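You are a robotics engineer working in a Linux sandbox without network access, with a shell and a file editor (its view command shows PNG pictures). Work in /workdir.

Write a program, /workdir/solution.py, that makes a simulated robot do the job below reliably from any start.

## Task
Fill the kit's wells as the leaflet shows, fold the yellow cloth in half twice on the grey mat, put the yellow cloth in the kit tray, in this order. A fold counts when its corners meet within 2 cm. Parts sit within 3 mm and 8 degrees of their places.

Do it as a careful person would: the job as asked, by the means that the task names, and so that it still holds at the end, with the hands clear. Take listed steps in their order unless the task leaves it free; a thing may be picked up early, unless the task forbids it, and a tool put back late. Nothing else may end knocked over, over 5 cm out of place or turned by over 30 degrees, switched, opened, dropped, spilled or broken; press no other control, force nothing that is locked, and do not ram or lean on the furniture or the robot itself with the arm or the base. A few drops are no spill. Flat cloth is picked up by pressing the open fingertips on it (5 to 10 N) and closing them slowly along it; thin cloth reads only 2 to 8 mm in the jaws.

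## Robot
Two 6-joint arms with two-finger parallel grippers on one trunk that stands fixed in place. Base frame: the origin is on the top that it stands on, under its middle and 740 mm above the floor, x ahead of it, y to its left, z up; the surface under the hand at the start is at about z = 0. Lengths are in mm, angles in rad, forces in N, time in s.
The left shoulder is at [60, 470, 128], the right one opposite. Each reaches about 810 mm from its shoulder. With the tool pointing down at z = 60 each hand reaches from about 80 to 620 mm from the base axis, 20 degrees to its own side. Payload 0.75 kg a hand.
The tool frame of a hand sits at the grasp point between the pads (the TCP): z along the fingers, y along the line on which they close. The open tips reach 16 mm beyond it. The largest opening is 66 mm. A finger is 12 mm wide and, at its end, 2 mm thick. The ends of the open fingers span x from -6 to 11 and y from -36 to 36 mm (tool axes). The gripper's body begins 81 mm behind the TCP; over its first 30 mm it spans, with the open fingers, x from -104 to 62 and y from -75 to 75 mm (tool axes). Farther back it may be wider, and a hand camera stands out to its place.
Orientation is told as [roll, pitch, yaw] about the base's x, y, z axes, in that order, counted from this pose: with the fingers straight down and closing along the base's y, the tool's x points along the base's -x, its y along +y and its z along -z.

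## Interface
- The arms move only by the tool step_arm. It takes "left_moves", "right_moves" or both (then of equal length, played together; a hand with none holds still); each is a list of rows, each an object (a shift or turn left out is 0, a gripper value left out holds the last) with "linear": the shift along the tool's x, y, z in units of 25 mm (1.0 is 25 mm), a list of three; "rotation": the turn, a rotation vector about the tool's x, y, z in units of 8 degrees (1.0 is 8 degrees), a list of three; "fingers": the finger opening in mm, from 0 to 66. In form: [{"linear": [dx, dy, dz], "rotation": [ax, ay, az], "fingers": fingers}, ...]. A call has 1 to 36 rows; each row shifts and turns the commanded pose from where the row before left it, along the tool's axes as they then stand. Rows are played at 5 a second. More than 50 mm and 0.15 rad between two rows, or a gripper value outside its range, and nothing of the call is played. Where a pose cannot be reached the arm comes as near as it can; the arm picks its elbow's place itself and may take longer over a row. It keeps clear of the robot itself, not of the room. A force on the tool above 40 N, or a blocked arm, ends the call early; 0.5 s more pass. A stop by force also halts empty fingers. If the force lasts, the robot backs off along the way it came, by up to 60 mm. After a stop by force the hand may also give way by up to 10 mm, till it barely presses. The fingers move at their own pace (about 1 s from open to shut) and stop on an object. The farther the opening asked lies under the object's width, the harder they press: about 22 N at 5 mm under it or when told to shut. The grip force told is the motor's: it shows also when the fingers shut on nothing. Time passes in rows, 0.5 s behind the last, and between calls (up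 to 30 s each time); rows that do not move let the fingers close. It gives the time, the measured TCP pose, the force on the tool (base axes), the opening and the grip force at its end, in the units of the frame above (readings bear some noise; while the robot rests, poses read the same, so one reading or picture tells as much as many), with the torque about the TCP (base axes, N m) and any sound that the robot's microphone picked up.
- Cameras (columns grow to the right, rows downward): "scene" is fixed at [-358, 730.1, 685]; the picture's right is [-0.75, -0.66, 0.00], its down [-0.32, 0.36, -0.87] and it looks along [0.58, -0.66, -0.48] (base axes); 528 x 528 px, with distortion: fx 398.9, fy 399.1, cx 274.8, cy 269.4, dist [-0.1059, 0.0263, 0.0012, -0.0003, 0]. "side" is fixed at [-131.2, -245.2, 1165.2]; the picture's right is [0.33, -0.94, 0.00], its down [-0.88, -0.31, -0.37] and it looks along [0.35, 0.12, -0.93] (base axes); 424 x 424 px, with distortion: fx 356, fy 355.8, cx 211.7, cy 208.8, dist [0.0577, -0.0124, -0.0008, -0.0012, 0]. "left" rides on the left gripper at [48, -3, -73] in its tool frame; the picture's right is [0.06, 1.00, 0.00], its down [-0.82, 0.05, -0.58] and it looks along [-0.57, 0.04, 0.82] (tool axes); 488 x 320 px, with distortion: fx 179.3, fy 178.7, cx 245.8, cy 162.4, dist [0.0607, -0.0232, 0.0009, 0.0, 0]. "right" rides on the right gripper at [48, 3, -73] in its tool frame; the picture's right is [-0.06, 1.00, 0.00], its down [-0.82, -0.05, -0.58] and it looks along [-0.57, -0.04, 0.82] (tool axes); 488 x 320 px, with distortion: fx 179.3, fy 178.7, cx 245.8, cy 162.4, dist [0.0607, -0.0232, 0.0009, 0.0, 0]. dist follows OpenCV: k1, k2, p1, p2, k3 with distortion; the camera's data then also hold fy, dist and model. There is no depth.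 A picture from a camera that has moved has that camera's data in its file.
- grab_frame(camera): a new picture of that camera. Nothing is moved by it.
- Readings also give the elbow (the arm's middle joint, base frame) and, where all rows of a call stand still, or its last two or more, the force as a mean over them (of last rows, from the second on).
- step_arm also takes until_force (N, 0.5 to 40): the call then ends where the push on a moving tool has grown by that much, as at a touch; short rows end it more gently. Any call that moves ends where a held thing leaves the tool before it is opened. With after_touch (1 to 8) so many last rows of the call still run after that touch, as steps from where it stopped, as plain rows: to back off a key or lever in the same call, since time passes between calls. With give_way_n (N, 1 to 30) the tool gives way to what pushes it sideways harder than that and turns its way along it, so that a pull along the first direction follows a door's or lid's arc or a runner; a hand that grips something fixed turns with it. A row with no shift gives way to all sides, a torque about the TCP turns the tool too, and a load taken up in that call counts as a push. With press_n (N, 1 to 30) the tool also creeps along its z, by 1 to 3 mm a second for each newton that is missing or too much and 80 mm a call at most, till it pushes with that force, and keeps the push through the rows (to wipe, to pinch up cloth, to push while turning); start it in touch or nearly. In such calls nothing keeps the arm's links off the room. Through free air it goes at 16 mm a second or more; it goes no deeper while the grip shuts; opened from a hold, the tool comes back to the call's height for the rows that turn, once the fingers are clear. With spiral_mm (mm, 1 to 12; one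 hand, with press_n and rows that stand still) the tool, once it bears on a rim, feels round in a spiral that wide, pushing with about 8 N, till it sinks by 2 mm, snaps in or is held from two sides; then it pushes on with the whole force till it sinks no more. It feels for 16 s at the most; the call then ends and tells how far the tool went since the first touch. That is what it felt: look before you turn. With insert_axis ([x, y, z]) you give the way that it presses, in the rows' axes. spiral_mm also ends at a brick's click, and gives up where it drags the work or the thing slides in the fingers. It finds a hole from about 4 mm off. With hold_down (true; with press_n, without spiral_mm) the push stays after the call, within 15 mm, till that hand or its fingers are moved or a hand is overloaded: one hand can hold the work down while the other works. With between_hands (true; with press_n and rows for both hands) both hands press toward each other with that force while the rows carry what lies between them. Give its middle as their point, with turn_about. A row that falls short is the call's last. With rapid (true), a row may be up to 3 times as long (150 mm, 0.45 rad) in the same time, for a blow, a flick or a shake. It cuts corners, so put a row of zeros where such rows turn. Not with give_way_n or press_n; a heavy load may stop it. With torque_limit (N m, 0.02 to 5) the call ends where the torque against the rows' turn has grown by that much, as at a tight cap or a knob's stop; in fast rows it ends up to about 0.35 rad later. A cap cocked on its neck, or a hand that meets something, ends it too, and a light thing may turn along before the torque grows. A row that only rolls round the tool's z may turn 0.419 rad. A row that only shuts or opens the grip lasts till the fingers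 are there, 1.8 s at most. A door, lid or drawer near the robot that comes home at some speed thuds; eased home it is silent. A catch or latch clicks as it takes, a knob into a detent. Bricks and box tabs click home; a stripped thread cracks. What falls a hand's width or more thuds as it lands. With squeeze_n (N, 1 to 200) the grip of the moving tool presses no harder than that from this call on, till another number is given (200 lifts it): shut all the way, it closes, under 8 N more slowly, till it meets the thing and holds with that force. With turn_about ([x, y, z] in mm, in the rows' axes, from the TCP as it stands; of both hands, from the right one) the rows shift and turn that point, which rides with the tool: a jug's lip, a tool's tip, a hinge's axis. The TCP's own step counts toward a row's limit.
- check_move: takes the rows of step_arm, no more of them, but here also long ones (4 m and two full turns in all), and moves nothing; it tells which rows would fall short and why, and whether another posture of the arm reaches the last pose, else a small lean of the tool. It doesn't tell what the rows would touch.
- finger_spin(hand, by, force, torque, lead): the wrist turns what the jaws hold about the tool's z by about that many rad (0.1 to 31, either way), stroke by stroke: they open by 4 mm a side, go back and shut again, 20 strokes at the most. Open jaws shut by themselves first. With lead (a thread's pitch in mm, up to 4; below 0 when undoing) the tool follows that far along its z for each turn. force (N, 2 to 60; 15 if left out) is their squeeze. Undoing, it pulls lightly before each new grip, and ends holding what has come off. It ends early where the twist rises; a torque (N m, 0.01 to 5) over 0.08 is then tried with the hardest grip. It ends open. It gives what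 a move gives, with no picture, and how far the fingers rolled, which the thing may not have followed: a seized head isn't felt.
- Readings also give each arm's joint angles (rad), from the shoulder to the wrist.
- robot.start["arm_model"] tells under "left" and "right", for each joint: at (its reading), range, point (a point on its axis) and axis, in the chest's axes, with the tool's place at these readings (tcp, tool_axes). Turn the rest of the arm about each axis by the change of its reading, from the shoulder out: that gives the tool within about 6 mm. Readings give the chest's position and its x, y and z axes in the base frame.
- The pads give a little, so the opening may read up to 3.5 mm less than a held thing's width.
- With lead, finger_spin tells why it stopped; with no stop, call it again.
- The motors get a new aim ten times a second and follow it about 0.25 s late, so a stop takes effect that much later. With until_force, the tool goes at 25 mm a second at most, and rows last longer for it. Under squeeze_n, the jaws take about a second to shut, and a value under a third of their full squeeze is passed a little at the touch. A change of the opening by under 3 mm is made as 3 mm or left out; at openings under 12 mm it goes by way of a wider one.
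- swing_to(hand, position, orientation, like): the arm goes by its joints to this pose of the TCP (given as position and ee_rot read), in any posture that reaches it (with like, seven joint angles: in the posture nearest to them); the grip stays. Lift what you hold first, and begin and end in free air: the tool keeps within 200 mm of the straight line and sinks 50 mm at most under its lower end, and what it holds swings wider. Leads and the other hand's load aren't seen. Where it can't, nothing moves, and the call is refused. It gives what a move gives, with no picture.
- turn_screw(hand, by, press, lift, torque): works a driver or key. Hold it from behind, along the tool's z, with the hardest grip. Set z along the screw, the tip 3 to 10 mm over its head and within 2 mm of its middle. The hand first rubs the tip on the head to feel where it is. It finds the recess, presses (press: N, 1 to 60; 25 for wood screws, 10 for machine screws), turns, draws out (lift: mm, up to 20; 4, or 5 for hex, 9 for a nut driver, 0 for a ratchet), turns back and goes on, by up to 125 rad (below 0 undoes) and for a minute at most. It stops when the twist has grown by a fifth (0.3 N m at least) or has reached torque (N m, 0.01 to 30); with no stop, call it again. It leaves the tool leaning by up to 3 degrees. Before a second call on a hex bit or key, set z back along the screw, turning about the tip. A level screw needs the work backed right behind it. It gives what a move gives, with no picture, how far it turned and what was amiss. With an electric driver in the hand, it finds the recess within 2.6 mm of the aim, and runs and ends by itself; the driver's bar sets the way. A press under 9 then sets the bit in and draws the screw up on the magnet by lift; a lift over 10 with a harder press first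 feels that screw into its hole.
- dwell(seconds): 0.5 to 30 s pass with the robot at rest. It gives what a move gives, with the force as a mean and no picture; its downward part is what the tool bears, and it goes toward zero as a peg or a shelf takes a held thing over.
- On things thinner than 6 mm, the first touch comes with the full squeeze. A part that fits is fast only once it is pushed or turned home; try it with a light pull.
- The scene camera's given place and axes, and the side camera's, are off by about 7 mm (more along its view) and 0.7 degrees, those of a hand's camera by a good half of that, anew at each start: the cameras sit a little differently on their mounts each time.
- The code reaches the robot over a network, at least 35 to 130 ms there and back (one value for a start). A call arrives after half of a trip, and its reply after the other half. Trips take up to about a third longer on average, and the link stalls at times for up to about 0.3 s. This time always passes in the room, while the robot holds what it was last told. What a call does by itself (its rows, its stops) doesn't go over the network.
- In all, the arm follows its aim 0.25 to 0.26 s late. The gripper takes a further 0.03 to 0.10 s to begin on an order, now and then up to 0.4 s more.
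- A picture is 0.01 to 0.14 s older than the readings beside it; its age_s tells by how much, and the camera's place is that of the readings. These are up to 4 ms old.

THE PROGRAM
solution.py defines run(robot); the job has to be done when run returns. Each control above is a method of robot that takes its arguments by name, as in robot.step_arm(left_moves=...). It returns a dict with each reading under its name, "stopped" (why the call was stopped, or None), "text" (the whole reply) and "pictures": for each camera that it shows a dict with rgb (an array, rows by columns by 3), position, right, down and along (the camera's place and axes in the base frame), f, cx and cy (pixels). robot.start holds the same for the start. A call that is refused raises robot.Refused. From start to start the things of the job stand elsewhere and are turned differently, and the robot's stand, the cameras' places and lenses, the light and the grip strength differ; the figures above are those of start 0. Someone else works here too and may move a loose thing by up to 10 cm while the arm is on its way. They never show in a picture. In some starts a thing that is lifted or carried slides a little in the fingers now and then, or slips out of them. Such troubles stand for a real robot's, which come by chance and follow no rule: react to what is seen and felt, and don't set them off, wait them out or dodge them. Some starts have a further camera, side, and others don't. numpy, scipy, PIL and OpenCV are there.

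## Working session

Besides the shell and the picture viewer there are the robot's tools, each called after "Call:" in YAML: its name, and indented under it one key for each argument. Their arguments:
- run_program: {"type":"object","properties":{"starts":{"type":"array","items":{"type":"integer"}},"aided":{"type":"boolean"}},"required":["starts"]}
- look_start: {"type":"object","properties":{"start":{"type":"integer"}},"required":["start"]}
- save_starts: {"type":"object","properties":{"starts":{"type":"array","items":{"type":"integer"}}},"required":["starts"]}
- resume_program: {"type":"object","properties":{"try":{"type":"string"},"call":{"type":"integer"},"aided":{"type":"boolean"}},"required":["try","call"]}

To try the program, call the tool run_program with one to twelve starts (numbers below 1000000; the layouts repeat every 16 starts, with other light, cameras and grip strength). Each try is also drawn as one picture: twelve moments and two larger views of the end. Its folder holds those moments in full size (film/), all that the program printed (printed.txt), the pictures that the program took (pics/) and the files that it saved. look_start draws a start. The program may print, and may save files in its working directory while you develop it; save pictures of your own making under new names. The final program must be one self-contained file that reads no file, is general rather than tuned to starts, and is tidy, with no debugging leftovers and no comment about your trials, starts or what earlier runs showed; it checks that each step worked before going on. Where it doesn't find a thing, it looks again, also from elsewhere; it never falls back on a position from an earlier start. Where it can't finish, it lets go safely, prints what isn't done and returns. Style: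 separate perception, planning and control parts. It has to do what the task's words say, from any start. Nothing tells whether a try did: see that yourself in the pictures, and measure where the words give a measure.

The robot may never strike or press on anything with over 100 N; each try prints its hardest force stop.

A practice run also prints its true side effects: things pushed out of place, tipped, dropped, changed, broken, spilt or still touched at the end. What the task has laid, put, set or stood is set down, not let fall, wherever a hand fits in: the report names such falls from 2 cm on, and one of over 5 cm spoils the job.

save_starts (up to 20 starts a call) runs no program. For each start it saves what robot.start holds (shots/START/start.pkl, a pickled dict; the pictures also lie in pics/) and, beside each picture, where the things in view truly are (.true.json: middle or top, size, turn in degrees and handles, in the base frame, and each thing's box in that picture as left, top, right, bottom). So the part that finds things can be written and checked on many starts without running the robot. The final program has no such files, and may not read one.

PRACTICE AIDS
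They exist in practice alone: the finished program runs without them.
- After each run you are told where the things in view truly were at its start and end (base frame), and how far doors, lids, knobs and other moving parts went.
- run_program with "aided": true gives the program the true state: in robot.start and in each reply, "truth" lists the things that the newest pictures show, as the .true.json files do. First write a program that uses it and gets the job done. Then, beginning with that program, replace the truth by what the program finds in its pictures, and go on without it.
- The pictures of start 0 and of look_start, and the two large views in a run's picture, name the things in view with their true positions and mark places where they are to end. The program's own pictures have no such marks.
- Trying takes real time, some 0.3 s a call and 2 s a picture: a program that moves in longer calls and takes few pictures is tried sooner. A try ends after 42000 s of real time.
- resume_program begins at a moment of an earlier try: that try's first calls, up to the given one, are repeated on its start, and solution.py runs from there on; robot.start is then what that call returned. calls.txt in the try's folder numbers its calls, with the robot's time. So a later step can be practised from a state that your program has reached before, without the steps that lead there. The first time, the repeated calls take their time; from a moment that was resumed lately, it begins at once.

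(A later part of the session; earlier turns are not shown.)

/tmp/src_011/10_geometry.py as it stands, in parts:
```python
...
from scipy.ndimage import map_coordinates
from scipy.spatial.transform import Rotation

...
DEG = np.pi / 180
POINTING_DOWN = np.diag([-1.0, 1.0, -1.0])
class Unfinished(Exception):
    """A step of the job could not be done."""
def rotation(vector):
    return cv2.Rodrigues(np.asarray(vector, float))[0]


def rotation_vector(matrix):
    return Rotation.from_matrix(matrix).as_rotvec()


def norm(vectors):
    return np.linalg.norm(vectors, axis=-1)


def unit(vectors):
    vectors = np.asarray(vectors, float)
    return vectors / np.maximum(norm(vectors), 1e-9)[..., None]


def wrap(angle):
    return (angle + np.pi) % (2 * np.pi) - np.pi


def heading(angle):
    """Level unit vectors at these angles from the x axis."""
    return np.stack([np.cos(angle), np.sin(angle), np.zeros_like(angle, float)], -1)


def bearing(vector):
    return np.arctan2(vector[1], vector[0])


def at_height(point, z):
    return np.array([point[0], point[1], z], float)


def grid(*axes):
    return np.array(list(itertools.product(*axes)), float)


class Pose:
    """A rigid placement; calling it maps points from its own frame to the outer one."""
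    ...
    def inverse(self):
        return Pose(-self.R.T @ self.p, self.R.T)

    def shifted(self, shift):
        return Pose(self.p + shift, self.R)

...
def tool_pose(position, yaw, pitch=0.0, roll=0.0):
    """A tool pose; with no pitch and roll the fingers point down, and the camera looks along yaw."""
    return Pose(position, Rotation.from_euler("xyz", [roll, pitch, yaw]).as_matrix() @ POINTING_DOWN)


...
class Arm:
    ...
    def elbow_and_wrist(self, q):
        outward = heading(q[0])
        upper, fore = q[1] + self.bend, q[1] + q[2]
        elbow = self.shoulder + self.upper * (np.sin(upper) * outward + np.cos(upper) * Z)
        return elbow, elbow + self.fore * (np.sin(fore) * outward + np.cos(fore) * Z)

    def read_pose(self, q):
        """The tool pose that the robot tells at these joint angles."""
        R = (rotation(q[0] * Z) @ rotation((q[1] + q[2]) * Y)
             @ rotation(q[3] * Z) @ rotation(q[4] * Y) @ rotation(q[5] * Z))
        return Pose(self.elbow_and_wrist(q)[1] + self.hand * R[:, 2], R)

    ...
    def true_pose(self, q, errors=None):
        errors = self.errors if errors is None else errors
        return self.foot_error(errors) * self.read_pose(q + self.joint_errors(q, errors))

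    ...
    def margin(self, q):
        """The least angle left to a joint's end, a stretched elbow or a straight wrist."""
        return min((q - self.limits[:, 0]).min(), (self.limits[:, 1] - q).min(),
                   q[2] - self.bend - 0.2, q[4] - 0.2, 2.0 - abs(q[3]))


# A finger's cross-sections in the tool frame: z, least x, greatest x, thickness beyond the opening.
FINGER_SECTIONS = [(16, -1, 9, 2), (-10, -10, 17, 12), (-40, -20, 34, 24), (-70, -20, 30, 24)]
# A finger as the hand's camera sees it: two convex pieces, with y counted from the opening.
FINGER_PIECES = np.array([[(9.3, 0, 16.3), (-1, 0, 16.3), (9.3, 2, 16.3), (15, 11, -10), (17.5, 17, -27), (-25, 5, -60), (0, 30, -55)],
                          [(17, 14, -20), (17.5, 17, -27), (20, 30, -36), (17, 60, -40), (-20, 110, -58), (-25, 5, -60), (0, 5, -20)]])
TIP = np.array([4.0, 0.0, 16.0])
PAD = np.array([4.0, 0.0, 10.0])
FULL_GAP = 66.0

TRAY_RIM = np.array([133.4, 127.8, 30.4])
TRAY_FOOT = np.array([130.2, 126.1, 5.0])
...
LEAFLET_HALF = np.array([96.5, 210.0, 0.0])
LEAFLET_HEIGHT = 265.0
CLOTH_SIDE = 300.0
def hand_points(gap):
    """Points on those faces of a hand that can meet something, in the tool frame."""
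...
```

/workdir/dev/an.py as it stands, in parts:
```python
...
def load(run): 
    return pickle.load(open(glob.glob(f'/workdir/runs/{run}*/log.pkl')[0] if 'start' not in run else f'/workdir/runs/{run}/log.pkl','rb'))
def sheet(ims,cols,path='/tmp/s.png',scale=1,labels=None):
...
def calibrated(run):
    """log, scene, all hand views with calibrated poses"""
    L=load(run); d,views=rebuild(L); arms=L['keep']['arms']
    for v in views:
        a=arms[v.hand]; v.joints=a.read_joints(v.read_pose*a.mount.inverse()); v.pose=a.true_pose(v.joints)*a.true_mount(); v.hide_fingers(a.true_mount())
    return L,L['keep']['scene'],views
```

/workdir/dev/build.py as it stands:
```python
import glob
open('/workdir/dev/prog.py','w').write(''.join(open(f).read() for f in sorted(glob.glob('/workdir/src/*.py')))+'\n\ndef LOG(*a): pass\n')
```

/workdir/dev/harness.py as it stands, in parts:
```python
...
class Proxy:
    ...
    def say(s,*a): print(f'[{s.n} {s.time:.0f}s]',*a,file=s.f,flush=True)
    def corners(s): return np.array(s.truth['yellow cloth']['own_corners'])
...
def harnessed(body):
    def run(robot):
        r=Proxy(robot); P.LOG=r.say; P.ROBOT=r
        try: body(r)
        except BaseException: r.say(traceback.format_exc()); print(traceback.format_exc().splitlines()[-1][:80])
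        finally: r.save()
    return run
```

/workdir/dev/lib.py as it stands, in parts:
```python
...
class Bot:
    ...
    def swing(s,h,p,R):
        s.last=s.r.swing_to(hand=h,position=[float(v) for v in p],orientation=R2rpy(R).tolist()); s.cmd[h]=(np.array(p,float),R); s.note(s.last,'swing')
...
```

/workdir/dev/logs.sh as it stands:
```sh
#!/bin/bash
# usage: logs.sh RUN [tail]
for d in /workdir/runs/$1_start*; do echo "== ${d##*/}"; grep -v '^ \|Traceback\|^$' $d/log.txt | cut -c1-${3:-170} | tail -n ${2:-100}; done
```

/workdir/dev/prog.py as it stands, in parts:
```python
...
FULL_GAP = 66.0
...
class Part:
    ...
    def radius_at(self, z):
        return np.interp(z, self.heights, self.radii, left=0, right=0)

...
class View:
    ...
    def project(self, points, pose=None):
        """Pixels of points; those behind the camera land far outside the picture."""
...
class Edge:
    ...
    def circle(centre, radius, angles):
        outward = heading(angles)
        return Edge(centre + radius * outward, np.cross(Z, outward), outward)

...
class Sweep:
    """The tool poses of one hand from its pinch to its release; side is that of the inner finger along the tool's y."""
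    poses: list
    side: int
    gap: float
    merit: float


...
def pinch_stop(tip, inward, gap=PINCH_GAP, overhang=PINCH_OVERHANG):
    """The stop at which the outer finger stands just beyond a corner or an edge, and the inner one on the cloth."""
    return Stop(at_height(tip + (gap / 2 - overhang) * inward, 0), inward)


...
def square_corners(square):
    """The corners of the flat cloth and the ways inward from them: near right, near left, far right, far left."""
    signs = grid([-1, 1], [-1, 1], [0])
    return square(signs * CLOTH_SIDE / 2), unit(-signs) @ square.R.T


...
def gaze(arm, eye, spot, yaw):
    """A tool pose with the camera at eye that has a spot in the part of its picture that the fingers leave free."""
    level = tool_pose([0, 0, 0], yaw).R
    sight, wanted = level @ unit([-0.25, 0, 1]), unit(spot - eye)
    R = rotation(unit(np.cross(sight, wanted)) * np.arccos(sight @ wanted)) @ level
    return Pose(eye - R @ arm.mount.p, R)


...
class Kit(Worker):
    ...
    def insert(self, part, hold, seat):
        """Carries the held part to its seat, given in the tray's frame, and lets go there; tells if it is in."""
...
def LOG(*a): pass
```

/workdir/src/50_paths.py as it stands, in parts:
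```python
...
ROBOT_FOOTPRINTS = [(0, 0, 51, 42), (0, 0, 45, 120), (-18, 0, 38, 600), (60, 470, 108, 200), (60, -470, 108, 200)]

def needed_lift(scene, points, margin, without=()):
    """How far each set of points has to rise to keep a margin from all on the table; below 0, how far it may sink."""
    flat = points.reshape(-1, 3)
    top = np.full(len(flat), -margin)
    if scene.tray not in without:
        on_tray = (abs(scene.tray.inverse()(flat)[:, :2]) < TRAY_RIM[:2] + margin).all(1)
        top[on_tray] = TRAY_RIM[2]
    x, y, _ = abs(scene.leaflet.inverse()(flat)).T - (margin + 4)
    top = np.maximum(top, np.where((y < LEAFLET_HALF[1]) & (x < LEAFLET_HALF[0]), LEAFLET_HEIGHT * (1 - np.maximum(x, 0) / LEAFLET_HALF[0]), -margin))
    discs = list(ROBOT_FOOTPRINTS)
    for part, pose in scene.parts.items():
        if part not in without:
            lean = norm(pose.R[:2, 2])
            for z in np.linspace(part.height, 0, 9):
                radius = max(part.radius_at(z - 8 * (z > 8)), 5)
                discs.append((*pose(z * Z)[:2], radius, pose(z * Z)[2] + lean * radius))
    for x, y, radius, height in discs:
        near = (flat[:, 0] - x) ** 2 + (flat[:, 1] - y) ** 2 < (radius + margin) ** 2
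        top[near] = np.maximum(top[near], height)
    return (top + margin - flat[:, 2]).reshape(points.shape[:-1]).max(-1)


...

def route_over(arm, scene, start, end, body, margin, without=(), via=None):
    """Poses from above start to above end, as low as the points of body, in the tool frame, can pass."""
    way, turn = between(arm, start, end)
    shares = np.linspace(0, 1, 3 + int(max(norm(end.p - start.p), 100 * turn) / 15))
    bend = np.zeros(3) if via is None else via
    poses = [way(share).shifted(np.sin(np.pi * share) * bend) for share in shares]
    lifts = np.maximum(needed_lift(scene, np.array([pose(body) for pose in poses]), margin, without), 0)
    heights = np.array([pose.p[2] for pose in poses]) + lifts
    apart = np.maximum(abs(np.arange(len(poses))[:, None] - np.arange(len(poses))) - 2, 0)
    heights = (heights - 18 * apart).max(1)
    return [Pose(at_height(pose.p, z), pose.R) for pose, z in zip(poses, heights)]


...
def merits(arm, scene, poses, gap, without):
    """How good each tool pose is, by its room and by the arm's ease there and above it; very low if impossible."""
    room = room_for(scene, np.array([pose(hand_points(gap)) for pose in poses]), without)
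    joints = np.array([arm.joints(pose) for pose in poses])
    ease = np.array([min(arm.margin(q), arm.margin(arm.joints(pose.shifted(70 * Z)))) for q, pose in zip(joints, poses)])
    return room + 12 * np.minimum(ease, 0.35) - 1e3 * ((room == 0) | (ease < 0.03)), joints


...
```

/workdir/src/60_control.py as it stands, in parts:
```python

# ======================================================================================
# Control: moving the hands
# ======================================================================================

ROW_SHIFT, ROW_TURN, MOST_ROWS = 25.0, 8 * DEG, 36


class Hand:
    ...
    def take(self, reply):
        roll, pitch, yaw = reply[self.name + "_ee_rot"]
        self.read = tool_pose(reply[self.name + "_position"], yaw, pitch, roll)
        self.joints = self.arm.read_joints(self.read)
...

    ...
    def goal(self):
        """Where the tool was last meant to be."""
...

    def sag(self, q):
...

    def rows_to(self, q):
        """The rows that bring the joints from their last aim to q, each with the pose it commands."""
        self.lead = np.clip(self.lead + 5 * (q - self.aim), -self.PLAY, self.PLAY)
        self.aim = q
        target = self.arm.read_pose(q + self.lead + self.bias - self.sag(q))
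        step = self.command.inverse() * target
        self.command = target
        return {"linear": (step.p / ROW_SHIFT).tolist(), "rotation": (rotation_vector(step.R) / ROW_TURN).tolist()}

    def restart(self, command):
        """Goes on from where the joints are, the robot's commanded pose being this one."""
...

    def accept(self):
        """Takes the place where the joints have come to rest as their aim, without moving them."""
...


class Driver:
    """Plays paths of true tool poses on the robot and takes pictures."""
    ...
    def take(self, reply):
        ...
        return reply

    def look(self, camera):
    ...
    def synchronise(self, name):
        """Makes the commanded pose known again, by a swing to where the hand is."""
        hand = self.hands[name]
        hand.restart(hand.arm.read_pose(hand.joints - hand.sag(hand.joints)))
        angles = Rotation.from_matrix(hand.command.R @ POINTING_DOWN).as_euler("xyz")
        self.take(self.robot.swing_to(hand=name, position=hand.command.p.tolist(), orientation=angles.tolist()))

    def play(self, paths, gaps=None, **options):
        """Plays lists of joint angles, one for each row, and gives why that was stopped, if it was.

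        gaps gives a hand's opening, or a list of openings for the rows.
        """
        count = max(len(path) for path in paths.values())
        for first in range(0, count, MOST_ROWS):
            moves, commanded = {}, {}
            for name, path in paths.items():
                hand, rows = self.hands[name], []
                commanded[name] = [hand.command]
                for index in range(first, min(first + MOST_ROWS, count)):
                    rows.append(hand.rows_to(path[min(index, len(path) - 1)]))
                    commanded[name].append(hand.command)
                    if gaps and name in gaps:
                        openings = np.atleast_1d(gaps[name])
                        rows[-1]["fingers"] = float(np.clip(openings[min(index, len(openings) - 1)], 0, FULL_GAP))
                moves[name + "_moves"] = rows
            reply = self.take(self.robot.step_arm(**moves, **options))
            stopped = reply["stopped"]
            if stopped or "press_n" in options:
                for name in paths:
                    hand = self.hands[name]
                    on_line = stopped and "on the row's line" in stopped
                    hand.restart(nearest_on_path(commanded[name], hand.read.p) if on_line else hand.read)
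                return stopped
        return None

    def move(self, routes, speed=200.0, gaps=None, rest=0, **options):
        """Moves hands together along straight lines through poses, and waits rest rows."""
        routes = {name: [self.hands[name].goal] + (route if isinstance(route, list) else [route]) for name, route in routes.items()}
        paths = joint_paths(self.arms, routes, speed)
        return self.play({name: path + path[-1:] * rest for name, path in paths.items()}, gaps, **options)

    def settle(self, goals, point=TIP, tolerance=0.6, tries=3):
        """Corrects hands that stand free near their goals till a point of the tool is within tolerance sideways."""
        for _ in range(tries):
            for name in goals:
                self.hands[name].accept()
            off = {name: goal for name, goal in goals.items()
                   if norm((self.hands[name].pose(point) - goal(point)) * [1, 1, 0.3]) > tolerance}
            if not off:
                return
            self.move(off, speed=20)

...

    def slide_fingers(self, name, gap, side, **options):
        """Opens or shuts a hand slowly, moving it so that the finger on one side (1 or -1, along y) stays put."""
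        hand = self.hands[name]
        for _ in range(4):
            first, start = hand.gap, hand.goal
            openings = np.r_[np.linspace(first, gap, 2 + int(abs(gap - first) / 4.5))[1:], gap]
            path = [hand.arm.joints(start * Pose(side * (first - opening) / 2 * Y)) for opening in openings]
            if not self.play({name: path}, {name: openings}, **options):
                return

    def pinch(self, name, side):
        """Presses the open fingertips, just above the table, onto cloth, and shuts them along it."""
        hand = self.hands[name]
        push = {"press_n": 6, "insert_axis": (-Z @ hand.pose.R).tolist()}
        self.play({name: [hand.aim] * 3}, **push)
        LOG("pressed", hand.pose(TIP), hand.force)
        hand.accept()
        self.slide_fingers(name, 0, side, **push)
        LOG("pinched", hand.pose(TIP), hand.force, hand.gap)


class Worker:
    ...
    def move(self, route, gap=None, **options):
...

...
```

```bash
cd /workdir
python3 - <<'E'
import re
p='/workdir/src/10_geometry.py'; s=open(p).read()
s=s.replace("from scipy.spatial.transform import Rotation","from scipy.spatial import cKDTree\nfrom scipy.spatial.transform import Rotation")
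s=s.replace('''q[2] - self.bend - 0.2, q[4] - 0.2, 2.0 - abs(q[3]))
''','''q[2] - self.bend - 0.2, q[4] - 0.2, 2.0 - abs(q[3]))

    def within_reach(self, q):
        return np.clip(q, np.maximum(self.limits[:, 0] + 0.02, [-9, -9, self.bend + 0.1, -9, -9, -9]), self.limits[:, 1] - 0.02)

    def surface(self, q, body):
        """Points on the forearm, and those of body, given in the tool frame, at these joint angles."""
        elbow, wrist = self.elbow_and_wrist(q)
        side = np.cross(Z, heading(q[0]))
        under = unit(np.cross(wrist - elbow, side))
        forearm = np.linspace(elbow, wrist, 14)[:, None] + 35 * np.array([side, -side, under, -under])
        return np.r_[self.true_pose(q)(body), forearm.reshape(-1, 3)]
''')
open(p,'w').write(s)

p='/workdir/src/50_paths.py'; s=open(p).read()
a=s.index("def needed_lift"); b=s.index("def route_over")
s=s[:a]+'''def round_things(scene, points, margin, without):
    """Upright cylinders, as x, y, radius and height, that make up the robot and the parts within a margin of the points."""
    discs = list(ROBOT_FOOTPRINTS)
    for part, pose in scene.parts.items():
        if part not in without:
            lean = norm(pose.R[:2, 2])
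            for z in np.linspace(part.height, 0, 9):
                radius = max(part.radius_at(z - 8 * (z > 8)), 5)
                discs.append((*pose(z * Z)[:2], radius, pose(z * Z)[2] + lean * radius))
    discs = np.array(discs, float)
    outside = np.maximum(points.min(0)[:2] - discs[:, :2], discs[:, :2] - points.max(0)[:2]).max(1)
    return discs[(outside < discs[:, 2] + margin) & (points[:, 2].min() < discs[:, 3] + margin)]


def needed_lift(scene, points, margin, without=()):
    """How far each set of points has to rise to keep a margin from all on the table."""
    flat = points.reshape(-1, 3)
    top = np.full(len(flat), -float(margin))
    if scene.tray not in without:
        on_tray = (abs(scene.tray.inverse()(flat)[:, :2]) < TRAY_RIM[:2] + margin).all(1)
        top[on_tray] = TRAY_RIM[2]
    x, y, _ = abs(scene.leaflet.inverse()(flat)).T - (margin + 4)
    top = np.maximum(top, np.where((y < LEAFLET_HALF[1]) & (x < LEAFLET_HALF[0]), LEAFLET_HEIGHT * (1 - np.maximum(x, 0) / LEAFLET_HALF[0]), -margin))
    for x, y, radius, height in round_things(scene, flat, margin, without):
        near = (flat[:, 0] - x) ** 2 + (flat[:, 1] - y) ** 2 < (radius + margin) ** 2
        top[near] = np.maximum(top[near], height)
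    return np.maximum(top + margin - flat[:, 2], 0).reshape(points.shape[:-1]).max(-1)


def room_for(scene, points, without=(), most=16.0):
    """The margin, from 0 to most, that each set of points keeps from all on the table; 0 too if it dips into the table."""
    flat = points.reshape(-1, 3)
    z = flat[:, 2]
    room = np.where(z < 0, 0, most)
    if scene.tray not in without:
        room = np.minimum(room, (abs(scene.tray.inverse()(flat)) - TRAY_RIM).max(1))
    x, y, _ = abs(scene.leaflet.inverse()(flat)).T - 4
    slope = LEAFLET_HEIGHT / LEAFLET_HALF[0]
    room = np.minimum(room, np.max([y - LEAFLET_HALF[1], z - LEAFLET_HEIGHT, (z - LEAFLET_HEIGHT + slope * x) / np.hypot(1, slope)], 0))
    for x, y, radius, height in round_things(scene, flat, most, without):
        room = np.minimum(room, np.maximum(np.hypot(flat[:, 0] - x, flat[:, 1] - y) - radius, z - height))
    return np.maximum(room, 0).reshape(points.shape[:-1]).min(-1)


def room_beside(other, points, most=16.0):
    """The same for the margin from the points on the other arm."""
    distances = cKDTree(other).query(points, distance_upper_bound=most + 15)[0]
    return np.clip(distances.min(-1) - 14, 0, most)


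'''+s[b:]
s=s.replace("lifts = np.maximum(needed_lift(scene, np.array([pose(body) for pose in poses]), margin, without), 0)","lifts = needed_lift(scene, np.array([pose(body) for pose in poses]), margin, without)")
s=s.replace("1e3 * ((room == 0) | (ease < 0.03)), joints","1e3 * ((room < 2) | (ease < 0.03)), joints")
s=s.replace('''

# ======================================================================================
# Planning: grasps''','''

def swing_rows(arm, postures):
    """Joint angles for each row of a swing that takes the joints evenly from each posture to the next."""
    rows = []
    for start, end in zip(postures, postures[1:]):
        poses = [arm.read_pose(q) for q in np.linspace(start, end, 6)]
        steps = [first.inverse() * second for first, second in zip(poses, poses[1:])]
        count = 5 * max(max(norm(step.p) / 42, norm(rotation_vector(step.R)) / 0.125) for step in steps)
        rows += list(np.linspace(start, end, int(count) + 2)[1:])
    return rows


def free_swing(arm, scene, start, end, body, other):
    """The rows of a swing from one posture to another, by way of higher and drawn-back poses if room needs that."""
    def retreat(q, rise, back):
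        pose = arm.true_pose(q)
        return arm.within_reach(arm.joints(pose.shifted(rise * Z + back * unit((arm.shoulder - pose.p) * [1, 1, 0]))))

    def room(rows):
        points = np.array([arm.surface(q, body) for q in rows])
        return np.min([room_for(scene, points), room_beside(other, points), points[..., 2].min(1) - 30], 0).min()

    enough, best = min(room([start, end]), 14) - 1, (-np.inf, None)
    for first, last in itertools.product([(0, 0), (70, 0), (70, 90), (160, 0), (160, 160)], repeat=2):
        rows = swing_rows(arm, [start] + [retreat(q, *way) for q, way in ((start, first), (end, last)) if any(way)] + [end])
        best = max(best, (room(rows), rows), key=lambda option: option[0])
        if best[0] >= enough:
            break
    if best[0] < min(enough, 3):
        raise Unfinished("there is no clear way for a hand")
    return best[1]


# ======================================================================================
# Planning: grasps''')
open(p,'w').write(s)

p='/workdir/src/60_control.py'; s=open(p).read()
s=s.replace("target = self.arm.read_pose(q + self.lead + self.bias - self.sag(q))","target = self.arm.read_pose(self.arm.within_reach(q + self.lead + self.bias - self.sag(q)))")
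s=s.replace('''        hand.restart(hand.arm.read_pose(hand.joints - hand.sag(hand.joints)))
        angles = Rotation.from_matrix(hand.command.R @ POINTING_DOWN).as_euler("xyz")
        self.take(self.robot.swing_to(hand=name, position=hand.command.p.tolist(), orientation=angles.tolist()))
''','''        hand.restart(hand.arm.read_pose(hand.arm.within_reach(hand.joints - hand.sag(hand.joints))))
        angles = Rotation.from_matrix(hand.command.R @ POINTING_DOWN).as_euler("xyz")
        try:
            self.take(self.robot.swing_to(hand=name, position=hand.command.p.tolist(), orientation=angles.tolist()))
        except self.robot.Refused:
            LOG("refused sync")
''')
s=s.replace('''                return stopped
        return None
''','''                return stopped
            short = [name for name in paths if any(key.startswith(name + " hand out of reach") for key in reply)]
            for name in short:
                LOG("SHORT", [v for k, v in reply.items() if "out of reach" in k])
                self.synchronise(name)
            if short:
                return "out of reach"
        return None
''')
s=s.replace('''    def settle(self''','''    def swing(self, scene, name, pose, gap):
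        """Takes a hand that stands free to a pose, keeping clear of all things and of the other arm."""
        hand, other = self.hands[name], self.hands[OTHER[name]]
        body = np.r_[hand_points(gap), hand_points(hand.gap)[:FINGER_POINTS]]
        rows = free_swing(hand.arm, scene, hand.aim, hand.arm.joints(pose), body, other.arm.surface(other.joints, hand_points(other.gap)))
        return self.play({name: rows}, {name: gap})

    def settle(self''')
s=s.replace('ROW_SHIFT, ROW_TURN, MOST_ROWS = 25.0, 8 * DEG, 36','ROW_SHIFT, ROW_TURN, MOST_ROWS = 25.0, 8 * DEG, 36\nOTHER = {"left": "right", "right": "left"}')
s=s.replace("np.r_[hand_points(gap), hand_points(hand.gap)[:FINGER_POINTS]]","hand_points(max(gap, hand.gap))")
open(p,'w').write(s)
E
cat > src/55_cloth_plans.py <<'E'


# ======================================================================================
# Planning: sweeps with the cloth
# ======================================================================================

# Leans of a hand: about the line on which its fingers close, and toward its inner finger.
PINCH_LEANS = grid([0, -14, 14, -26, 26, -36, 36, -45, 45], [0]) * DEG
FREE_LEANS = np.array([lean for lean in grid([0, -14, 14, -26, 26, -36, 36, -45, 45, -55, 55], [0, -15, 15, -30, 30, -45, 45])
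                       if norm(lean) < 62]) * DEG
PINCH_GAP, PINCH_OVERHANG = 30.0, 5.0
IMPOSSIBLE = -500


@dataclass
class Stop:
    """A place that the fingertips pass, the way from them in which the inner finger lies, and the lean toward it that suits."""
    point: np.ndarray
    inner: np.ndarray
    lean: float = 0.0


@dataclass
class Sweep:
    """The tool poses of one hand from its pinch to its release; side is that of the inner finger along the tool's y."""
    poses: list
    surfaces: list
    side: int
    gap: float
    merit: float


class Choices:
    """All ways in which a hand can stand at each of its stops, and how good they are by room and reach."""

    def __init__(self, arm, scene, stops, gap, side):
        self.side, self.gap, self.stages, body = side, gap, [], hand_points(gap)
        for stop in stops:
            leans = FREE_LEANS if self.stages else PINCH_LEANS
            yaw = bearing(side * stop.inner) - np.pi / 2
            poses = [tool_pose(stop.point, yaw, pitch, -side * toward) * Pose(-TIP) for pitch, toward in leans]
            poses = [pose.shifted(max(0.1 - pose(body)[:, 2].min(), 0) * Z) for pose in poses]
            joints = np.array([arm.joints(pose) for pose in poses])
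            ease = np.array([arm.margin(q) for q in joints])
            kept = np.flatnonzero(ease >= min(0.04, ease.max()))
            surfaces = np.array([arm.surface(q, body) for q in joints[kept]])
            merit = (self.rate(room_for(scene, surfaces)) + 30 * np.minimum(ease[kept] - 0.3, 0) - 1e3 * (ease[kept] < 0.04)
                     - 5 * norm((leans[kept] - [0, stop.lean]) * [1, 1.5]))
            self.stages.append(([poses[index] for index in kept], joints[kept], surfaces, merit))

    @staticmethod
    def rate(room):
        return room - 16 - 1e3 * (room < 2)

    def best(self, others=None):
        """The best sweep, if the other arm has these surfaces at the stops."""
        totals, trails, last = np.zeros(1), [[]], None
        for index, (_, joints, surfaces, merit) in enumerate(self.stages):
            if others is not None:
                merit = merit + self.rate(room_beside(others[index], surfaces))
            steps = np.zeros((1, len(joints))) if last is None else abs(last[:, None] - joints)[..., 3:].max(-1)
            table = totals[:, None] + merit - 3 * steps - 1e3 * (steps > 2.6)
            totals, trails, last = table.max(0), [trails[before] + [choice] for choice, before in enumerate(table.argmax(0))], joints
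        chosen = list(zip(self.stages, trails[totals.argmax()]))
        return Sweep([stage[0][choice] for stage, choice in chosen], [stage[2][choice] for stage, choice in chosen],
                     self.side, self.gap, totals.max())


def merit_of(sweeps):
    return sum(sweep.merit for sweep in sweeps.values())


def plan_sweeps(arms, scene, stops, gap=PINCH_GAP):
    """The best way to take one hand, or both together, through their stops, leaning as room and reach need."""
    choices = {name: [Choices(arms[name], scene, own, gap, side) for side in (1, -1)] for name, own in stops.items()}

    def best(name, others=None):
        return max((choice.best(others) for choice in choices[name]), key=lambda sweep: sweep.merit)

    alone = {name: best(name) for name in stops}
    if len(stops) == 1 or merit_of(alone) < IMPOSSIBLE:
        return alone
    plans = []
    for first, second in itertools.permutations(stops):
        plan = {first: best(first, [stop.point + np.outer(np.arange(0, 240, 20), Z) for stop in stops[second]])}
        for name, other in ((second, first), (first, second), (second, first)):
            plan[name] = best(name, plan[other].surfaces)
        plans.append(plan)
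    return max(plans, key=merit_of)


def pinch_stop(tip, inward, gap=PINCH_GAP, overhang=PINCH_OVERHANG):
    """The stop at which the outer finger stands just beyond a corner or an edge, and the inner one on the cloth."""
    return Stop(at_height(tip + (gap / 2 - overhang) * inward, 0), inward)


def turning(start, end, share):
    return heading(bearing(start) + share * wrap(bearing(end) - bearing(start)))


def edge_frame(corners, inside):
    """A frame at the middle of the edge from one corner to another: x toward the inside, y along it; it may be mirrored."""
    along = unit((corners[1] - corners[0]) * [1, 1, 0])
    middle, across = at_height(np.mean(corners, 0), 0), np.cross(along, Z)
    return Pose(middle, np.c_[across * np.sign(across @ (inside - middle)), along, Z])


def square_corners(square):
    """The corners of the flat cloth and the ways inward from them: near right, near left, far right, far left."""
    signs = grid([-1, 1], [-1, 1], [0])
    return square(signs * CLOTH_SIDE / 2), unit(-signs) @ square.R.T


def gaze(arm, eye, spot, yaw):
    """A tool pose with the camera at eye that has a spot in the part of its picture that the fingers leave free."""
    level = tool_pose([0, 0, 0], yaw).R
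    sight, wanted = level @ unit([-0.25, 0, 1]), unit(spot - eye)
    R = rotation(unit(np.cross(sight, wanted)) * np.arccos(sight @ wanted)) @ level
    return Pose(eye - R @ arm.mount.p, R)
E
python3 dev/build.py; cat > /tmp/a.py <<'E'
import sys,re,json,time; sys.path.insert(0,'/workdir/dev')
from an import *
for s in range(16):
    for f in glob.glob(f'shots/{s}/pics/*.true.json'):
        t=[x for x in json.load(open(f))['things'] if x['name']=='leaflet' and x['centre'][1]<500]
        if t: print(s,t[0]['centre'][:2],t[0]['yaw'],end=' | '); break
E
python3 /tmp/a.py; grep -n "" runs/013_start20/calls.txt | sed -n '228,236p' | cut -c1-150
```

```text
0 [526.0, -70.0] -90.0 | 1 [526.0, -70.0] -90.0 | 3 [527.0, -95.0] -91.0 | 4 [500.0, -136.0] -92.0 | 5 [524.0, -128.0] -93.0 | 6 [526.0, -70.0] -90.0 | 7 [526.0, -93.0] -90.0 | 8 [476.0, -70.0] -90.0 | 9 [511.0, -96.0] -92.0 | 10 [533.0, -81.0] -90.0 | 11 [526.0, -70.0] -90.0 | 12 [528.0, -72.0] -91.0 | 13 [507.0, -87.0] -94.0 | 15 [532.0, -119.0] -90.0 | 228:228 349.0 s grab_frame
229:229 349.1 s grab_frame
230:230 349.2 s grab_frame
231:231 350.4 s step_arm
232:232 352.6 s step_arm
233:233 355.6 s step_arm
234:234 357.0 s step_arm
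235:235 358.4 s step_arm
236:236 359.6 s step_arm
```

```bash
cd /workdir && python3 - <<'E'
p='/workdir/src/60_control.py'; s=open(p).read()
a=s.index("    def slide_fingers"); b=s.index("    def pinch")
s=s[:a]+'''    def slide_fingers(self, sides, gap, **options):
        """Opens or shuts hands slowly, moving each so that its finger on one side (1 or -1, along y) stays put."""
        hands = {name: self.hands[name] for name in sides}
        starts = {name: hand.goal * Pose(sides[name] * hand.gap / 2 * Y) for name, hand in hands.items()}
        for _ in range(4):
            count = 2 + int(max(abs(gap - hand.gap) for hand in hands.values()) / 4.5)
            openings = {name: np.r_[np.linspace(hand.gap, gap, count)[1:], gap] for name, hand in hands.items()}
            paths = {name: [hand.arm.joints(starts[name] * Pose(-sides[name] * opening / 2 * Y)) for opening in openings[name]]
                     for name, hand in hands.items()}
            if not self.play(paths, openings, **options):
                return

'''+s[b:]
s=s.replace("        self.slide_fingers(name, 0, side, **push)","        self.slide_fingers({name: side}, 0, **push)")
s=s.replace("        LOG(\"pressed\", hand.pose(TIP), hand.force)\n","")
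open(p,'w').write(s)
p='/workdir/src/55_cloth_plans.py'; s=open(p).read()
s=s.replace('''    gap: float
    merit: float

''','''    gap: float
    merit: float

    def through(self, stops):
        """The poses, shifted sideways to stops that lie a little off those planned for."""
        return [pose.shifted((stop.point - pose(TIP)) * [1, 1, 0]) for pose, stop in zip(self.poses, stops)]

''')
s=s.replace('''def square_corners''','''def pair(corners):
    return np.array([corners["right"], corners["left"]])


def fold_stops(held, grips, pinches, pull, free=None):
    """Stops that lift an edge, which draws the opposite edge nearer, and then lay it down on that.

    held and free are the frames of the two edges; the cloth hangs straight down on the way from the peak, so no layer drags another.
    """
    stops, local = {}, {name: held.inverse()(grip) * [1, 1, 0] for name, grip in grips.items()}
    inset = np.mean([grip[0] for grip in local.values()])
    if free is None:
        free = held * Pose(min(inset - pull + P_.trail, CLOTH_SIDE) * X, np.diag([-1, 1, 1]))
    for name, grip in local.items():
        onward, first = held.R[:, 0], pinches[name].inner
        last = -free.R @ held.R.T @ first
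        peak = free([CLOTH_SIDE / 2 + grip[0] - inset, grip[1], CLOTH_SIDE / 2 - inset + P_.peak])
        landing = free(grip + P_.short * X + P_.height * Z)
        stops[name] = [pinches[name], Stop(held(grip + 50 * Z), turning(first, onward, 0.4)), Stop(held(grip + [-pull, 0, 150]), onward),
                       Stop(peak, onward), Stop((peak + landing) / 2 + P_.bow * Z, turning(onward, last, 0.4), P_.lean / 2), Stop(landing, last, P_.lean)]
    return stops


class P_:
    trail, peak, short, height, bow, lean = 190, 0, 0, 12, 0, 25 * DEG


def square_corners''')
open(p,'w').write(s)
E
cat > src/84_cloth.py <<'E'


# ======================================================================================
# The job: the cloth
# ======================================================================================

PARKS = {"left": tool_pose([330, 430, 230], -30 * DEG), "right": tool_pose([260, -330, 230], 45 * DEG)}


class Grips:
    """Both hands as they pinch, carry and release the cloth."""

    def __init__(self, driver, scene):
        self.driver, self.scene, self.hands = driver, scene, driver.hands

    def plan(self, stops, gap=PINCH_GAP):
        return plan_sweeps(self.driver.arms, self.scene, stops, gap)

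    def park(self, name):
        if norm(self.hands[name].goal.p - PARKS[name].p) > 30:
            self.driver.swing(self.scene, name, PARKS[name], FULL_GAP)

    def approach(self, sweeps):
        """Brings the hands above the places where their sweeps begin."""
        for name in self.hands:
            if name not in sweeps or norm(self.hands[name].goal.p - sweeps.get(OTHER[name], sweeps[name]).poses[0].p) < 260:
                self.park(name)
        for name, sweep in sweeps.items():
            self.driver.swing(self.scene, name, sweep.poses[0].shifted(70 * Z), sweep.gap)

    def take(self, sweeps):
        """Pinches the cloth where the sweeps begin; gives where the hands hold it, or None if one doesn't."""
        above = {name: sweep.poses[0].shifted(25 * Z) for name, sweep in sweeps.items()}
        self.driver.move(above, speed=120)
        self.driver.settle(above, tolerance=2, tries=1)
        for name in sweeps:
            self.hands[name].accept()
        self.driver.move({name: pose.shifted(-19 * Z) for name, pose in above.items()}, speed=50)
        for name, sweep in sweeps.items():
            self.driver.pinch(name, sweep.side)
        return {name: self.hands[name].pose(TIP) for name in sweeps} if self.hold(sweeps) else None

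    def hold(self, names):
        return all(self.hands[name].gap > 0.7 for name in names)

    def carry(self, routes, speed=110):
        """Takes the hands through poses together; tells if they got there and still hold the cloth."""
        return not self.driver.move(routes, speed) and self.hold(routes)

    def release(self, inward):
        """Opens the hands away from the cloth, which lies toward inward, and lifts them."""
        hands = {name: self.hands[name] for name in inward}
        self.driver.slide_fingers({name: np.sign(hand.pose.R[:, 1] @ inward[name]) for name, hand in hands.items()}, 34)
        self.driver.move({name: hand.goal.shifted(70 * Z) for name, hand in hands.items()}, speed=80)
E
python3 dev/build.py
cat >> dev/cl.py <<'E'
import pickle
def resumed(r,run):
    L=pickle.load(open(f'/workdir/runs/{run}/log.pkl','rb')); k=L['keep']
    class R: start=L['calls'][0]['reply']
    d=Driver(R()); d.robot=r
    for n,h in d.hands.items(): h.arm=d.arms[n]=k['arms'][n]
    d.take(r.dwell(seconds=.5))
    for n in d.hands: d.synchronise(n)
    r.off=k['off']; r.keep.update(arms=d.arms,scene=k['scene'],off=r.off,looks=[]); r.calls[0]=L['calls'][0]
    return d,k['scene']
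def truth(r,d,tag=None):
    d.look('scene'); C=r.off(r.corners()); t=r.truth['yellow cloth']
    if tag: r.say(tag,np.round(C).astype(int).tolist(),'sides',np.round(norm(C-np.roll(C,1,0))),t['lies_open'],t['top_z'])
    return C
def snaps(r,d,tag,names=('left','right')):
    n0=len(r.calls); v=[d.look(n) for n in names]; r.keep.setdefault('snaps',[]).append((tag,n0,len(r.calls))); return v
def shot(r,g,tag,spot):
    d=g.driver; n0=len(r.calls); g.park('right'); arm=d.arms['left']
    for off,yaw in (((-30,90,300),-100),((90,40,300),-20)):
        d.swing(g.scene,'left',gaze(arm,spot+off,spot,yaw*DEG),66); d.look('left')
    C=truth(r,d,'LOOK '+tag); r.keep['looks'].append((tag,n0,len(r.calls))); return C
def do_fold(r,g,held,centre,pull,free_of,angles=(0,),tag='fold',slack=1.5):
    d=g.driver; A=edge_frame(pair(held),centre); best=None
    for ang in itertools.product(angles,repeat=2):
        inw={n:A.R@heading(-s*(45-a)*DEG) for n,s,a in zip(('right','left'),(-1,1),ang)}
        tips={n:held[n]+A.R@[0,-s*a/45*16,0] for n,s,a in zip(('right','left'),(-1,1),ang)}
        pin={n:pinch_stop(tips[n],inw[n]) for n in held}; grips={n:pin[n].point+15*inw[n] for n in held}
        sw=g.plan(fold_stops(A,grips,pin,pull))
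        if best is None or merit_of(sw)>merit_of(best[0]): best=sw,pin,ang
    sw,pin,ang=best; r.say('plan',tag,ang,{n:(round(s.merit),s.side) for n,s in sw.items()})
    if merit_of(sw)<-500: return False
    g.approach(sw); grips=g.take(sw); snaps(r,d,tag+' pinch')
    if not grips: r.say('missed'); return False
    r.say('grips',{n:A.inverse()(x)-A.inverse()(held[n]) for n,x in grips.items()})
    grips={n:grips[n]+s*slack*A.R[:,1] for n,s in (('right',1),('left',-1))}
    st=fold_stops(A,grips,pin,pull)
    if not g.carry({n:sw[n].through(st[n])[1:4] for n in sw}): r.say('lost'); return False
    snaps(r,d,tag+' peak'); C=truth(r,d); free=free_of(C,A); B=edge_frame(pair(free),A.p); r.say('free',A.inverse()(pair(free)))
    st=fold_stops(A,grips,pin,pull,B); ro={n:sw[n].through(st[n]) for n in sw}
    if not g.carry({n:ro[n][3:] for n in sw},80): r.say('lost'); return False
    d.settle({n:ro[n][-1] for n in sw},tolerance=2.5,tries=1); snaps(r,d,tag+' land'); C=truth(r,d)
    r.say('land',{n:B.inverse()(d.hands[n].pose(TIP)) for n in sw},[round(float(np.degrees(np.arccos(-d.hands[n].pose.R[2,2])))) for n in sw],np.round(B.inverse()(C)).astype(int).tolist())
    g.release({n:-st[n][-1].inner for n in sw}); snaps(r,d,tag+' free'); C=truth(r,d); r.say('after',np.round(B.inverse()(C)).astype(int).tolist())
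    return B
E
cat > solution.py <<'E'
import sys; sys.path.insert(0,'/workdir/dev')
from cl import *
def body(r):
    d,scene=resumed(r,'013_start20'); g=Grips(d,scene); C=truth(r,d,'begin')
    B=do_fold(r,g,{'right':C[3],'left':C[0]},C.mean(0),0,lambda C,A:{'right':C[2],'left':C[1]},tag='fold1')
    C=shot(r,g,'fold1',B(75*X)); r.say('FOLD1',norm(C[3]-C[2]),norm(C[0]-C[1]))
    n=B.R[:,0]; R=(C[2]+C[3])/2
    B=do_fold(r,g,{'right':R,'left':R+145*n},C.mean(0)+70*n,100,lambda C,A:{'right':(C[0]+C[1])/2,'left':(C[0]+C[1])/2+145*A.R[:,1]},(0,45),tag='fold2')
    C=shot(r,g,'fold2',B(75*X)); r.say('FOLD2',norm(C[:,None]-C))
run=harnessed(body)
E
cat > /tmp/a.py <<'E'
import sys,time; sys.path.insert(0,'/workdir/dev')
from an import *
L=load('013_start20'); k=L['keep']; arms,scene=k['arms'],k['scene']
def tryfold(held,centre,pull,ang):
    A=edge_frame(pair(held),centre)
    inw={n:A.R@heading(-s*(45-a)*DEG) for n,s,a in zip(('right','left'),(-1,1),ang)}
    tips={n:held[n]+A.R@[0,-s*a/45*16,0] for n,s,a in zip(('right','left'),(-1,1),ang)}
    pin={n:pinch_stop(tips[n],inw[n]) for n in held}; grips={n:pin[n].point+15*inw[n] for n in held}
    t=time.time(); sw=plan_sweeps(arms,scene,fold_stops(A,grips,pin,pull)); print(ang,round(time.time()-t,1))
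    for n,s in sw.items(): print('  ',n,round(s.merit),s.side,[(-100*p.R[:2,2]).astype(int).tolist() for p in s.poses])
a=np.array
tryfold({'right':a([395,57,0.]),'left':a([376,329,0.])},a([240,180,0]),0,(0,0))
for ang in ((0,0),(45,45),(0,45),(45,0)): tryfold({'right':a([170,20,0.]),'left':a([315,30,0.])},a([240,180,0]),100,ang)
E
python3 /tmp/a.py
```

```text
(0, 0) 0.7
   left -8 -1 [[0, 0], [0, 0], [0, 0], [0, 0], [-25, 6], [-15, -18]]
   right -29 1 [[-38, -44], [-17, -40], [-22, -44], [-24, -25], [-15, -31], [-32, -37]]
(0, 0) 0.9
   left -12 1 [[0, 0], [0, 0], [-1, 25], [0, 0], [28, 19], [32, 37]]
   right -21 -1 [[-33, 28], [-40, 17], [-43, -3], [-40, -28], [-22, -9], [-15, -18]]
(45, 45) 0.9
   left -1028 1 [[0, 0], [21, 27], [-1, 25], [0, 0], [21, 27], [21, 27]]
   right -1043 -1 [[0, 0], [3, -49], [-40, -28], [-34, -52], [-24, -1], [-24, -1]]
(0, 45) 0.9
   left -9 1 [[0, 0], [0, 0], [-1, 25], [0, 0], [21, 27], [21, 27]]
   right -24 -1 [[-33, 28], [-40, 17], [-43, -3], [-40, -28], [-22, -9], [-15, -18]]
(45, 0) 0.9
   right -7 -1 [[0, 0], [0, 0], [0, 0], [0, 0], [0, 0], [-24, -1]]
   left -27 1 [[28, 33], [35, 51], [34, 52], [34, 52], [17, 68], [32, 37]]
```

Call:
resume_program:
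  try: "013_start20"
  call: 230
  aided: true

```text
start 20: the program ran to its end; ended at 410 s after 46 calls; force stops 1, the hardest at 46 N; side effects: kit cloth is still touched; picture: runs/014_start20/film.png
truly, at the start (base frame, mm): swab tube middle [264.0, -8.0, 42.0], turned 162.0 degrees; air blower middle [323.0, -110.0, 49.0], turned -92.0 degrees; dust brush middle [325.0, -4.0, 35.0], turned -9.0 degrees; spray bottle middle [334.0, -186.0, 51.0], turned 121.0 degrees; putty jar middle [325.0, -302.0, 23.0], turned 23.0 degrees; yellow cloth middle [151.0, 102.0, 20.0], its own corners [[68.0, 150.0, 6.0], [132.0, 86.0, 1.0], [170.0, -30.0, 27.0], [228.0, 200.0, 1.0]], 31% lying open; grey mat top [272.0, -70.0, 0.0], turned -90.0 degrees; kit tray top [93.0, -220.0, 4.0], turned -90.0 degrees; leaflet middle [500.0, -136.0, 133.0], turned -92.0 degrees; kit tray middle [125.0, -220.0, 15.0], turned -90.0 degrees
truly, at the end (base frame, mm): swab tube middle [226.0, -277.0, 46.0], turned 148.0 degrees; air blower middle [227.0, -228.0, 53.0], turned -92.0 degrees; dust brush middle [226.0, -320.0, 39.0], turned -39.0 degrees; spray bottle middle [225.0, -123.0, 55.0], turned 136.0 degrees; putty jar middle [226.0, -175.0, 27.0], turned 53.0 degrees; yellow cloth middle [215.0, 172.0, 5.0], its own corners [[141.0, 306.0, 4.0], [154.0, 318.0, 5.0], [149.0, 30.0, 1.0], [153.0, 71.0, 8.0]], 46% lying open; grey mat top [272.0, -70.0, 0.0], turned -90.0 degrees; kit tray top [93.0, -220.0, 4.0], turned -90.0 degrees; kit tray middle [125.0, -220.0, 15.0], turned -90.0 degrees; leaflet middle [500.0, -136.0, 133.0], turned -92.0 degrees
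TypeError: 'bool' object is not callable
```

```bash
cd /workdir; bash dev/logs.sh 014 30 220; cat > dev/snaps.py <<'E'
import sys; sys.path.insert(0,'/workdir/dev')
from an import *
# usage: snaps.py pattern cols RUN...
ims=[];lab=[]
for run in sys.argv[3:]:
    L=load(run)
    for tag,a,b in sorted(L['keep'].get('snaps',[])+L['keep'].get('looks',[]),key=lambda t:t[1]):
        if __import__('re').search(sys.argv[1],tag):
            for c in L['calls'][a:b]:
                if c['name']=='grab_frame' and c['kw']['camera'] in('left','right'):
                    ims.append(np.asarray(c['reply']['pictures'][c['kw']['camera']]['rgb'])[:260,50:440]); lab.append(f"{run[9:]} {tag} {c['kw']['camera'][0]}")
sheet(ims,int(sys.argv[2]),labels=lab)
E
python3 dev/snaps.py . 4 014_start20
```

```text
== 014_start20
[4 352s] begin [[376, 329, 7], [85, 308, 11], [112, 13, 1], [394, 57, 1]] sides [273. 292. 296. 285.] 0.98 13.0
[4 352s] plan fold1 (0, 0) {'left': (-8, -1), 'right': (-27, 1)}
[11 364s] pinched [362.1 311.7   2.2] [5.6 0.8 8.8] 1.9
[13 368s] pinched [379.2  74.6   4.3] [-2.  -8.2  6.1] 1.9
[15 368s] grips {'left': array([ 15. , -16.3,  -4.8]), 'right': array([13.9, 18.7,  3.3])}
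[19 371s] free [[ 230.  -144.1    1. ]
[24 376s] land {'left': array([ 14.6, 118.1,  11.5]), 'right': array([  10.6, -115.5,   10. ])} [14, 30] [[7, 113, 27], [1, 147, 10], [-7, -145, 1], [12, -114, 7]]
[29 380s] after [[-15, 129, 3], [-2, 141, 5], [-16, -156, 1], [-17, -127, 15]]
[35 390s] LOOK fold1 [[139, 307, 3], [151, 320, 5], [149, 22, 1], [147, 51, 15]] sides [256.  18. 298.  32.] 0.48 28.0
[35 390s] FOLD1 32.264531609803356 17.804493814764825
[35 390s] plan fold2 (0, 0) {'right': (-11, -1), 'left': (-20, 1)}
[42 406s] pinched [164.5  56.5   1.9] [-2.7 -6.9  9.7] 1.9
[44 409s] pinched [274.6  54.8   5.1] [ 4.9 -4.5  7.8] 0.0
[46 409s] missed
TypeError: 'bool' object is not callable
[46 409s] real 199
```

View /tmp/s.png

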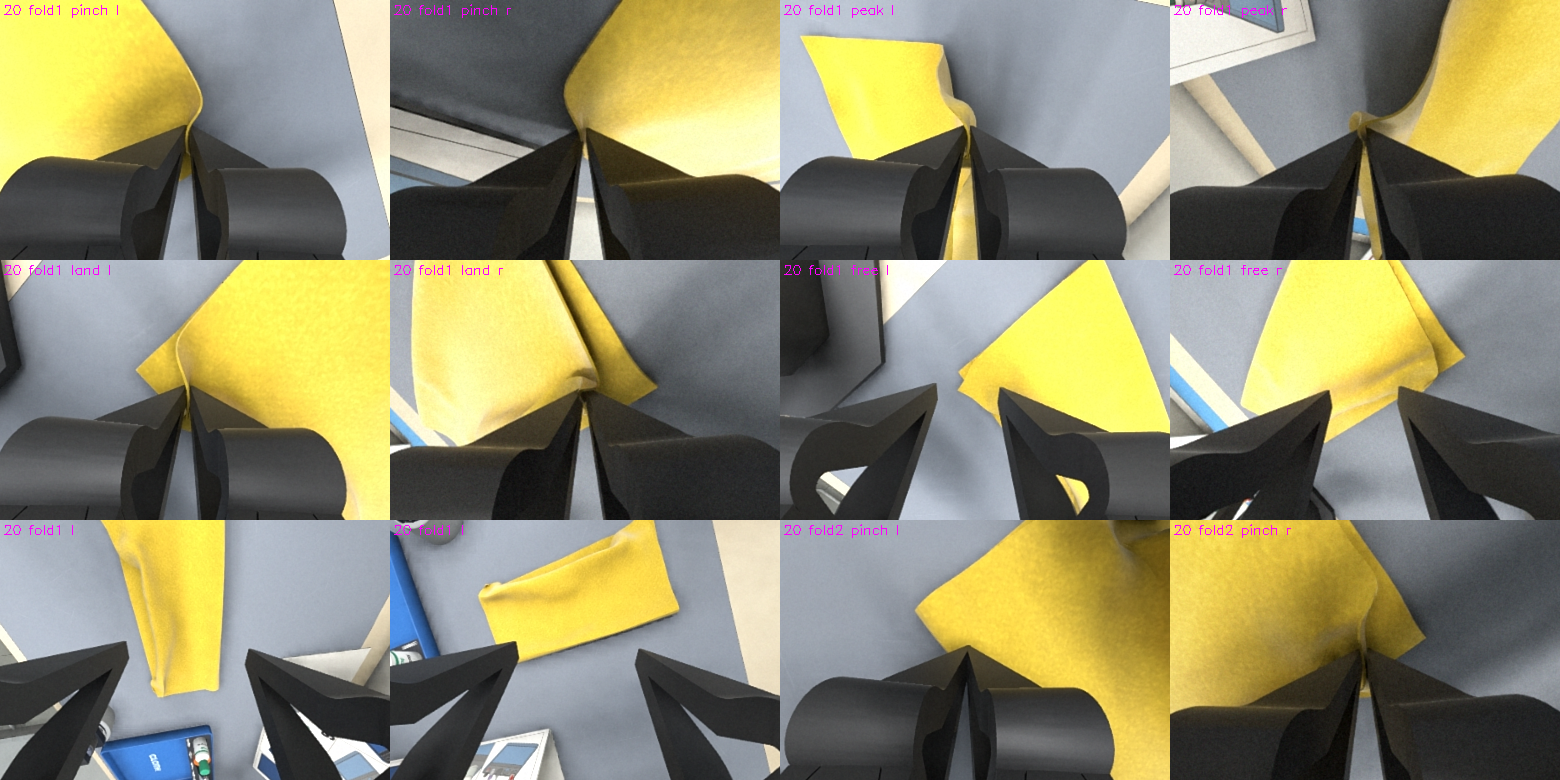

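```bash
cd /workdir && cat > dev/zoom.py <<'E'
import sys; sys.path.insert(0,'/workdir/dev')
from an import *
def crops(run,k,a=0,b=9999,R=55,size=300,maxd=330):
    L,sc,vs=calibrated(run); off=L['keep']['off']
    for v in vs:
        if a<=v.index<=b:
            c=off(np.array(v.truth['yellow cloth']['own_corners'][k],float)); dist=norm(c-v.pose.p); px=v.project(c)
            if dist<maxd and 0<px[0]<488 and 0<px[1]<320:
                h=R*179/dist; M=np.array([[size/2/h,0,size/2-px[0]*size/2/h],[0,size/2/h,size/2-px[1]*size/2/h]])
                im=cv2.warpAffine(np.clip(v.rgb,0,255).astype(np.uint8),M,(size,size),flags=cv2.INTER_CUBIC); cv2.circle(im,(size//2,size//2),3,(255,0,0),1)
                yield im,f'{run[:3]} {v.index} c{k} z{c[2]:.0f} d{dist:.0f}'
if __name__=='__main__':
    r=list(crops(sys.argv[1],int(sys.argv[2]),*map(int,sys.argv[3:5]))); sheet([x[0] for x in r],5,labels=[x[1] for x in r])
E
cat > /tmp/a.py <<'E'
import sys; sys.path.insert(0,'/workdir/dev')
from zoom import *
r=list(crops('013_start20',3,100,230,maxd=420))[::2]+list(crops('014_start20',3,maxd=400)); sheet([x[0] for x in r],5,labels=[x[1] for x in r])
E
python3 /tmp/a.py
```

```text
(no output)
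```

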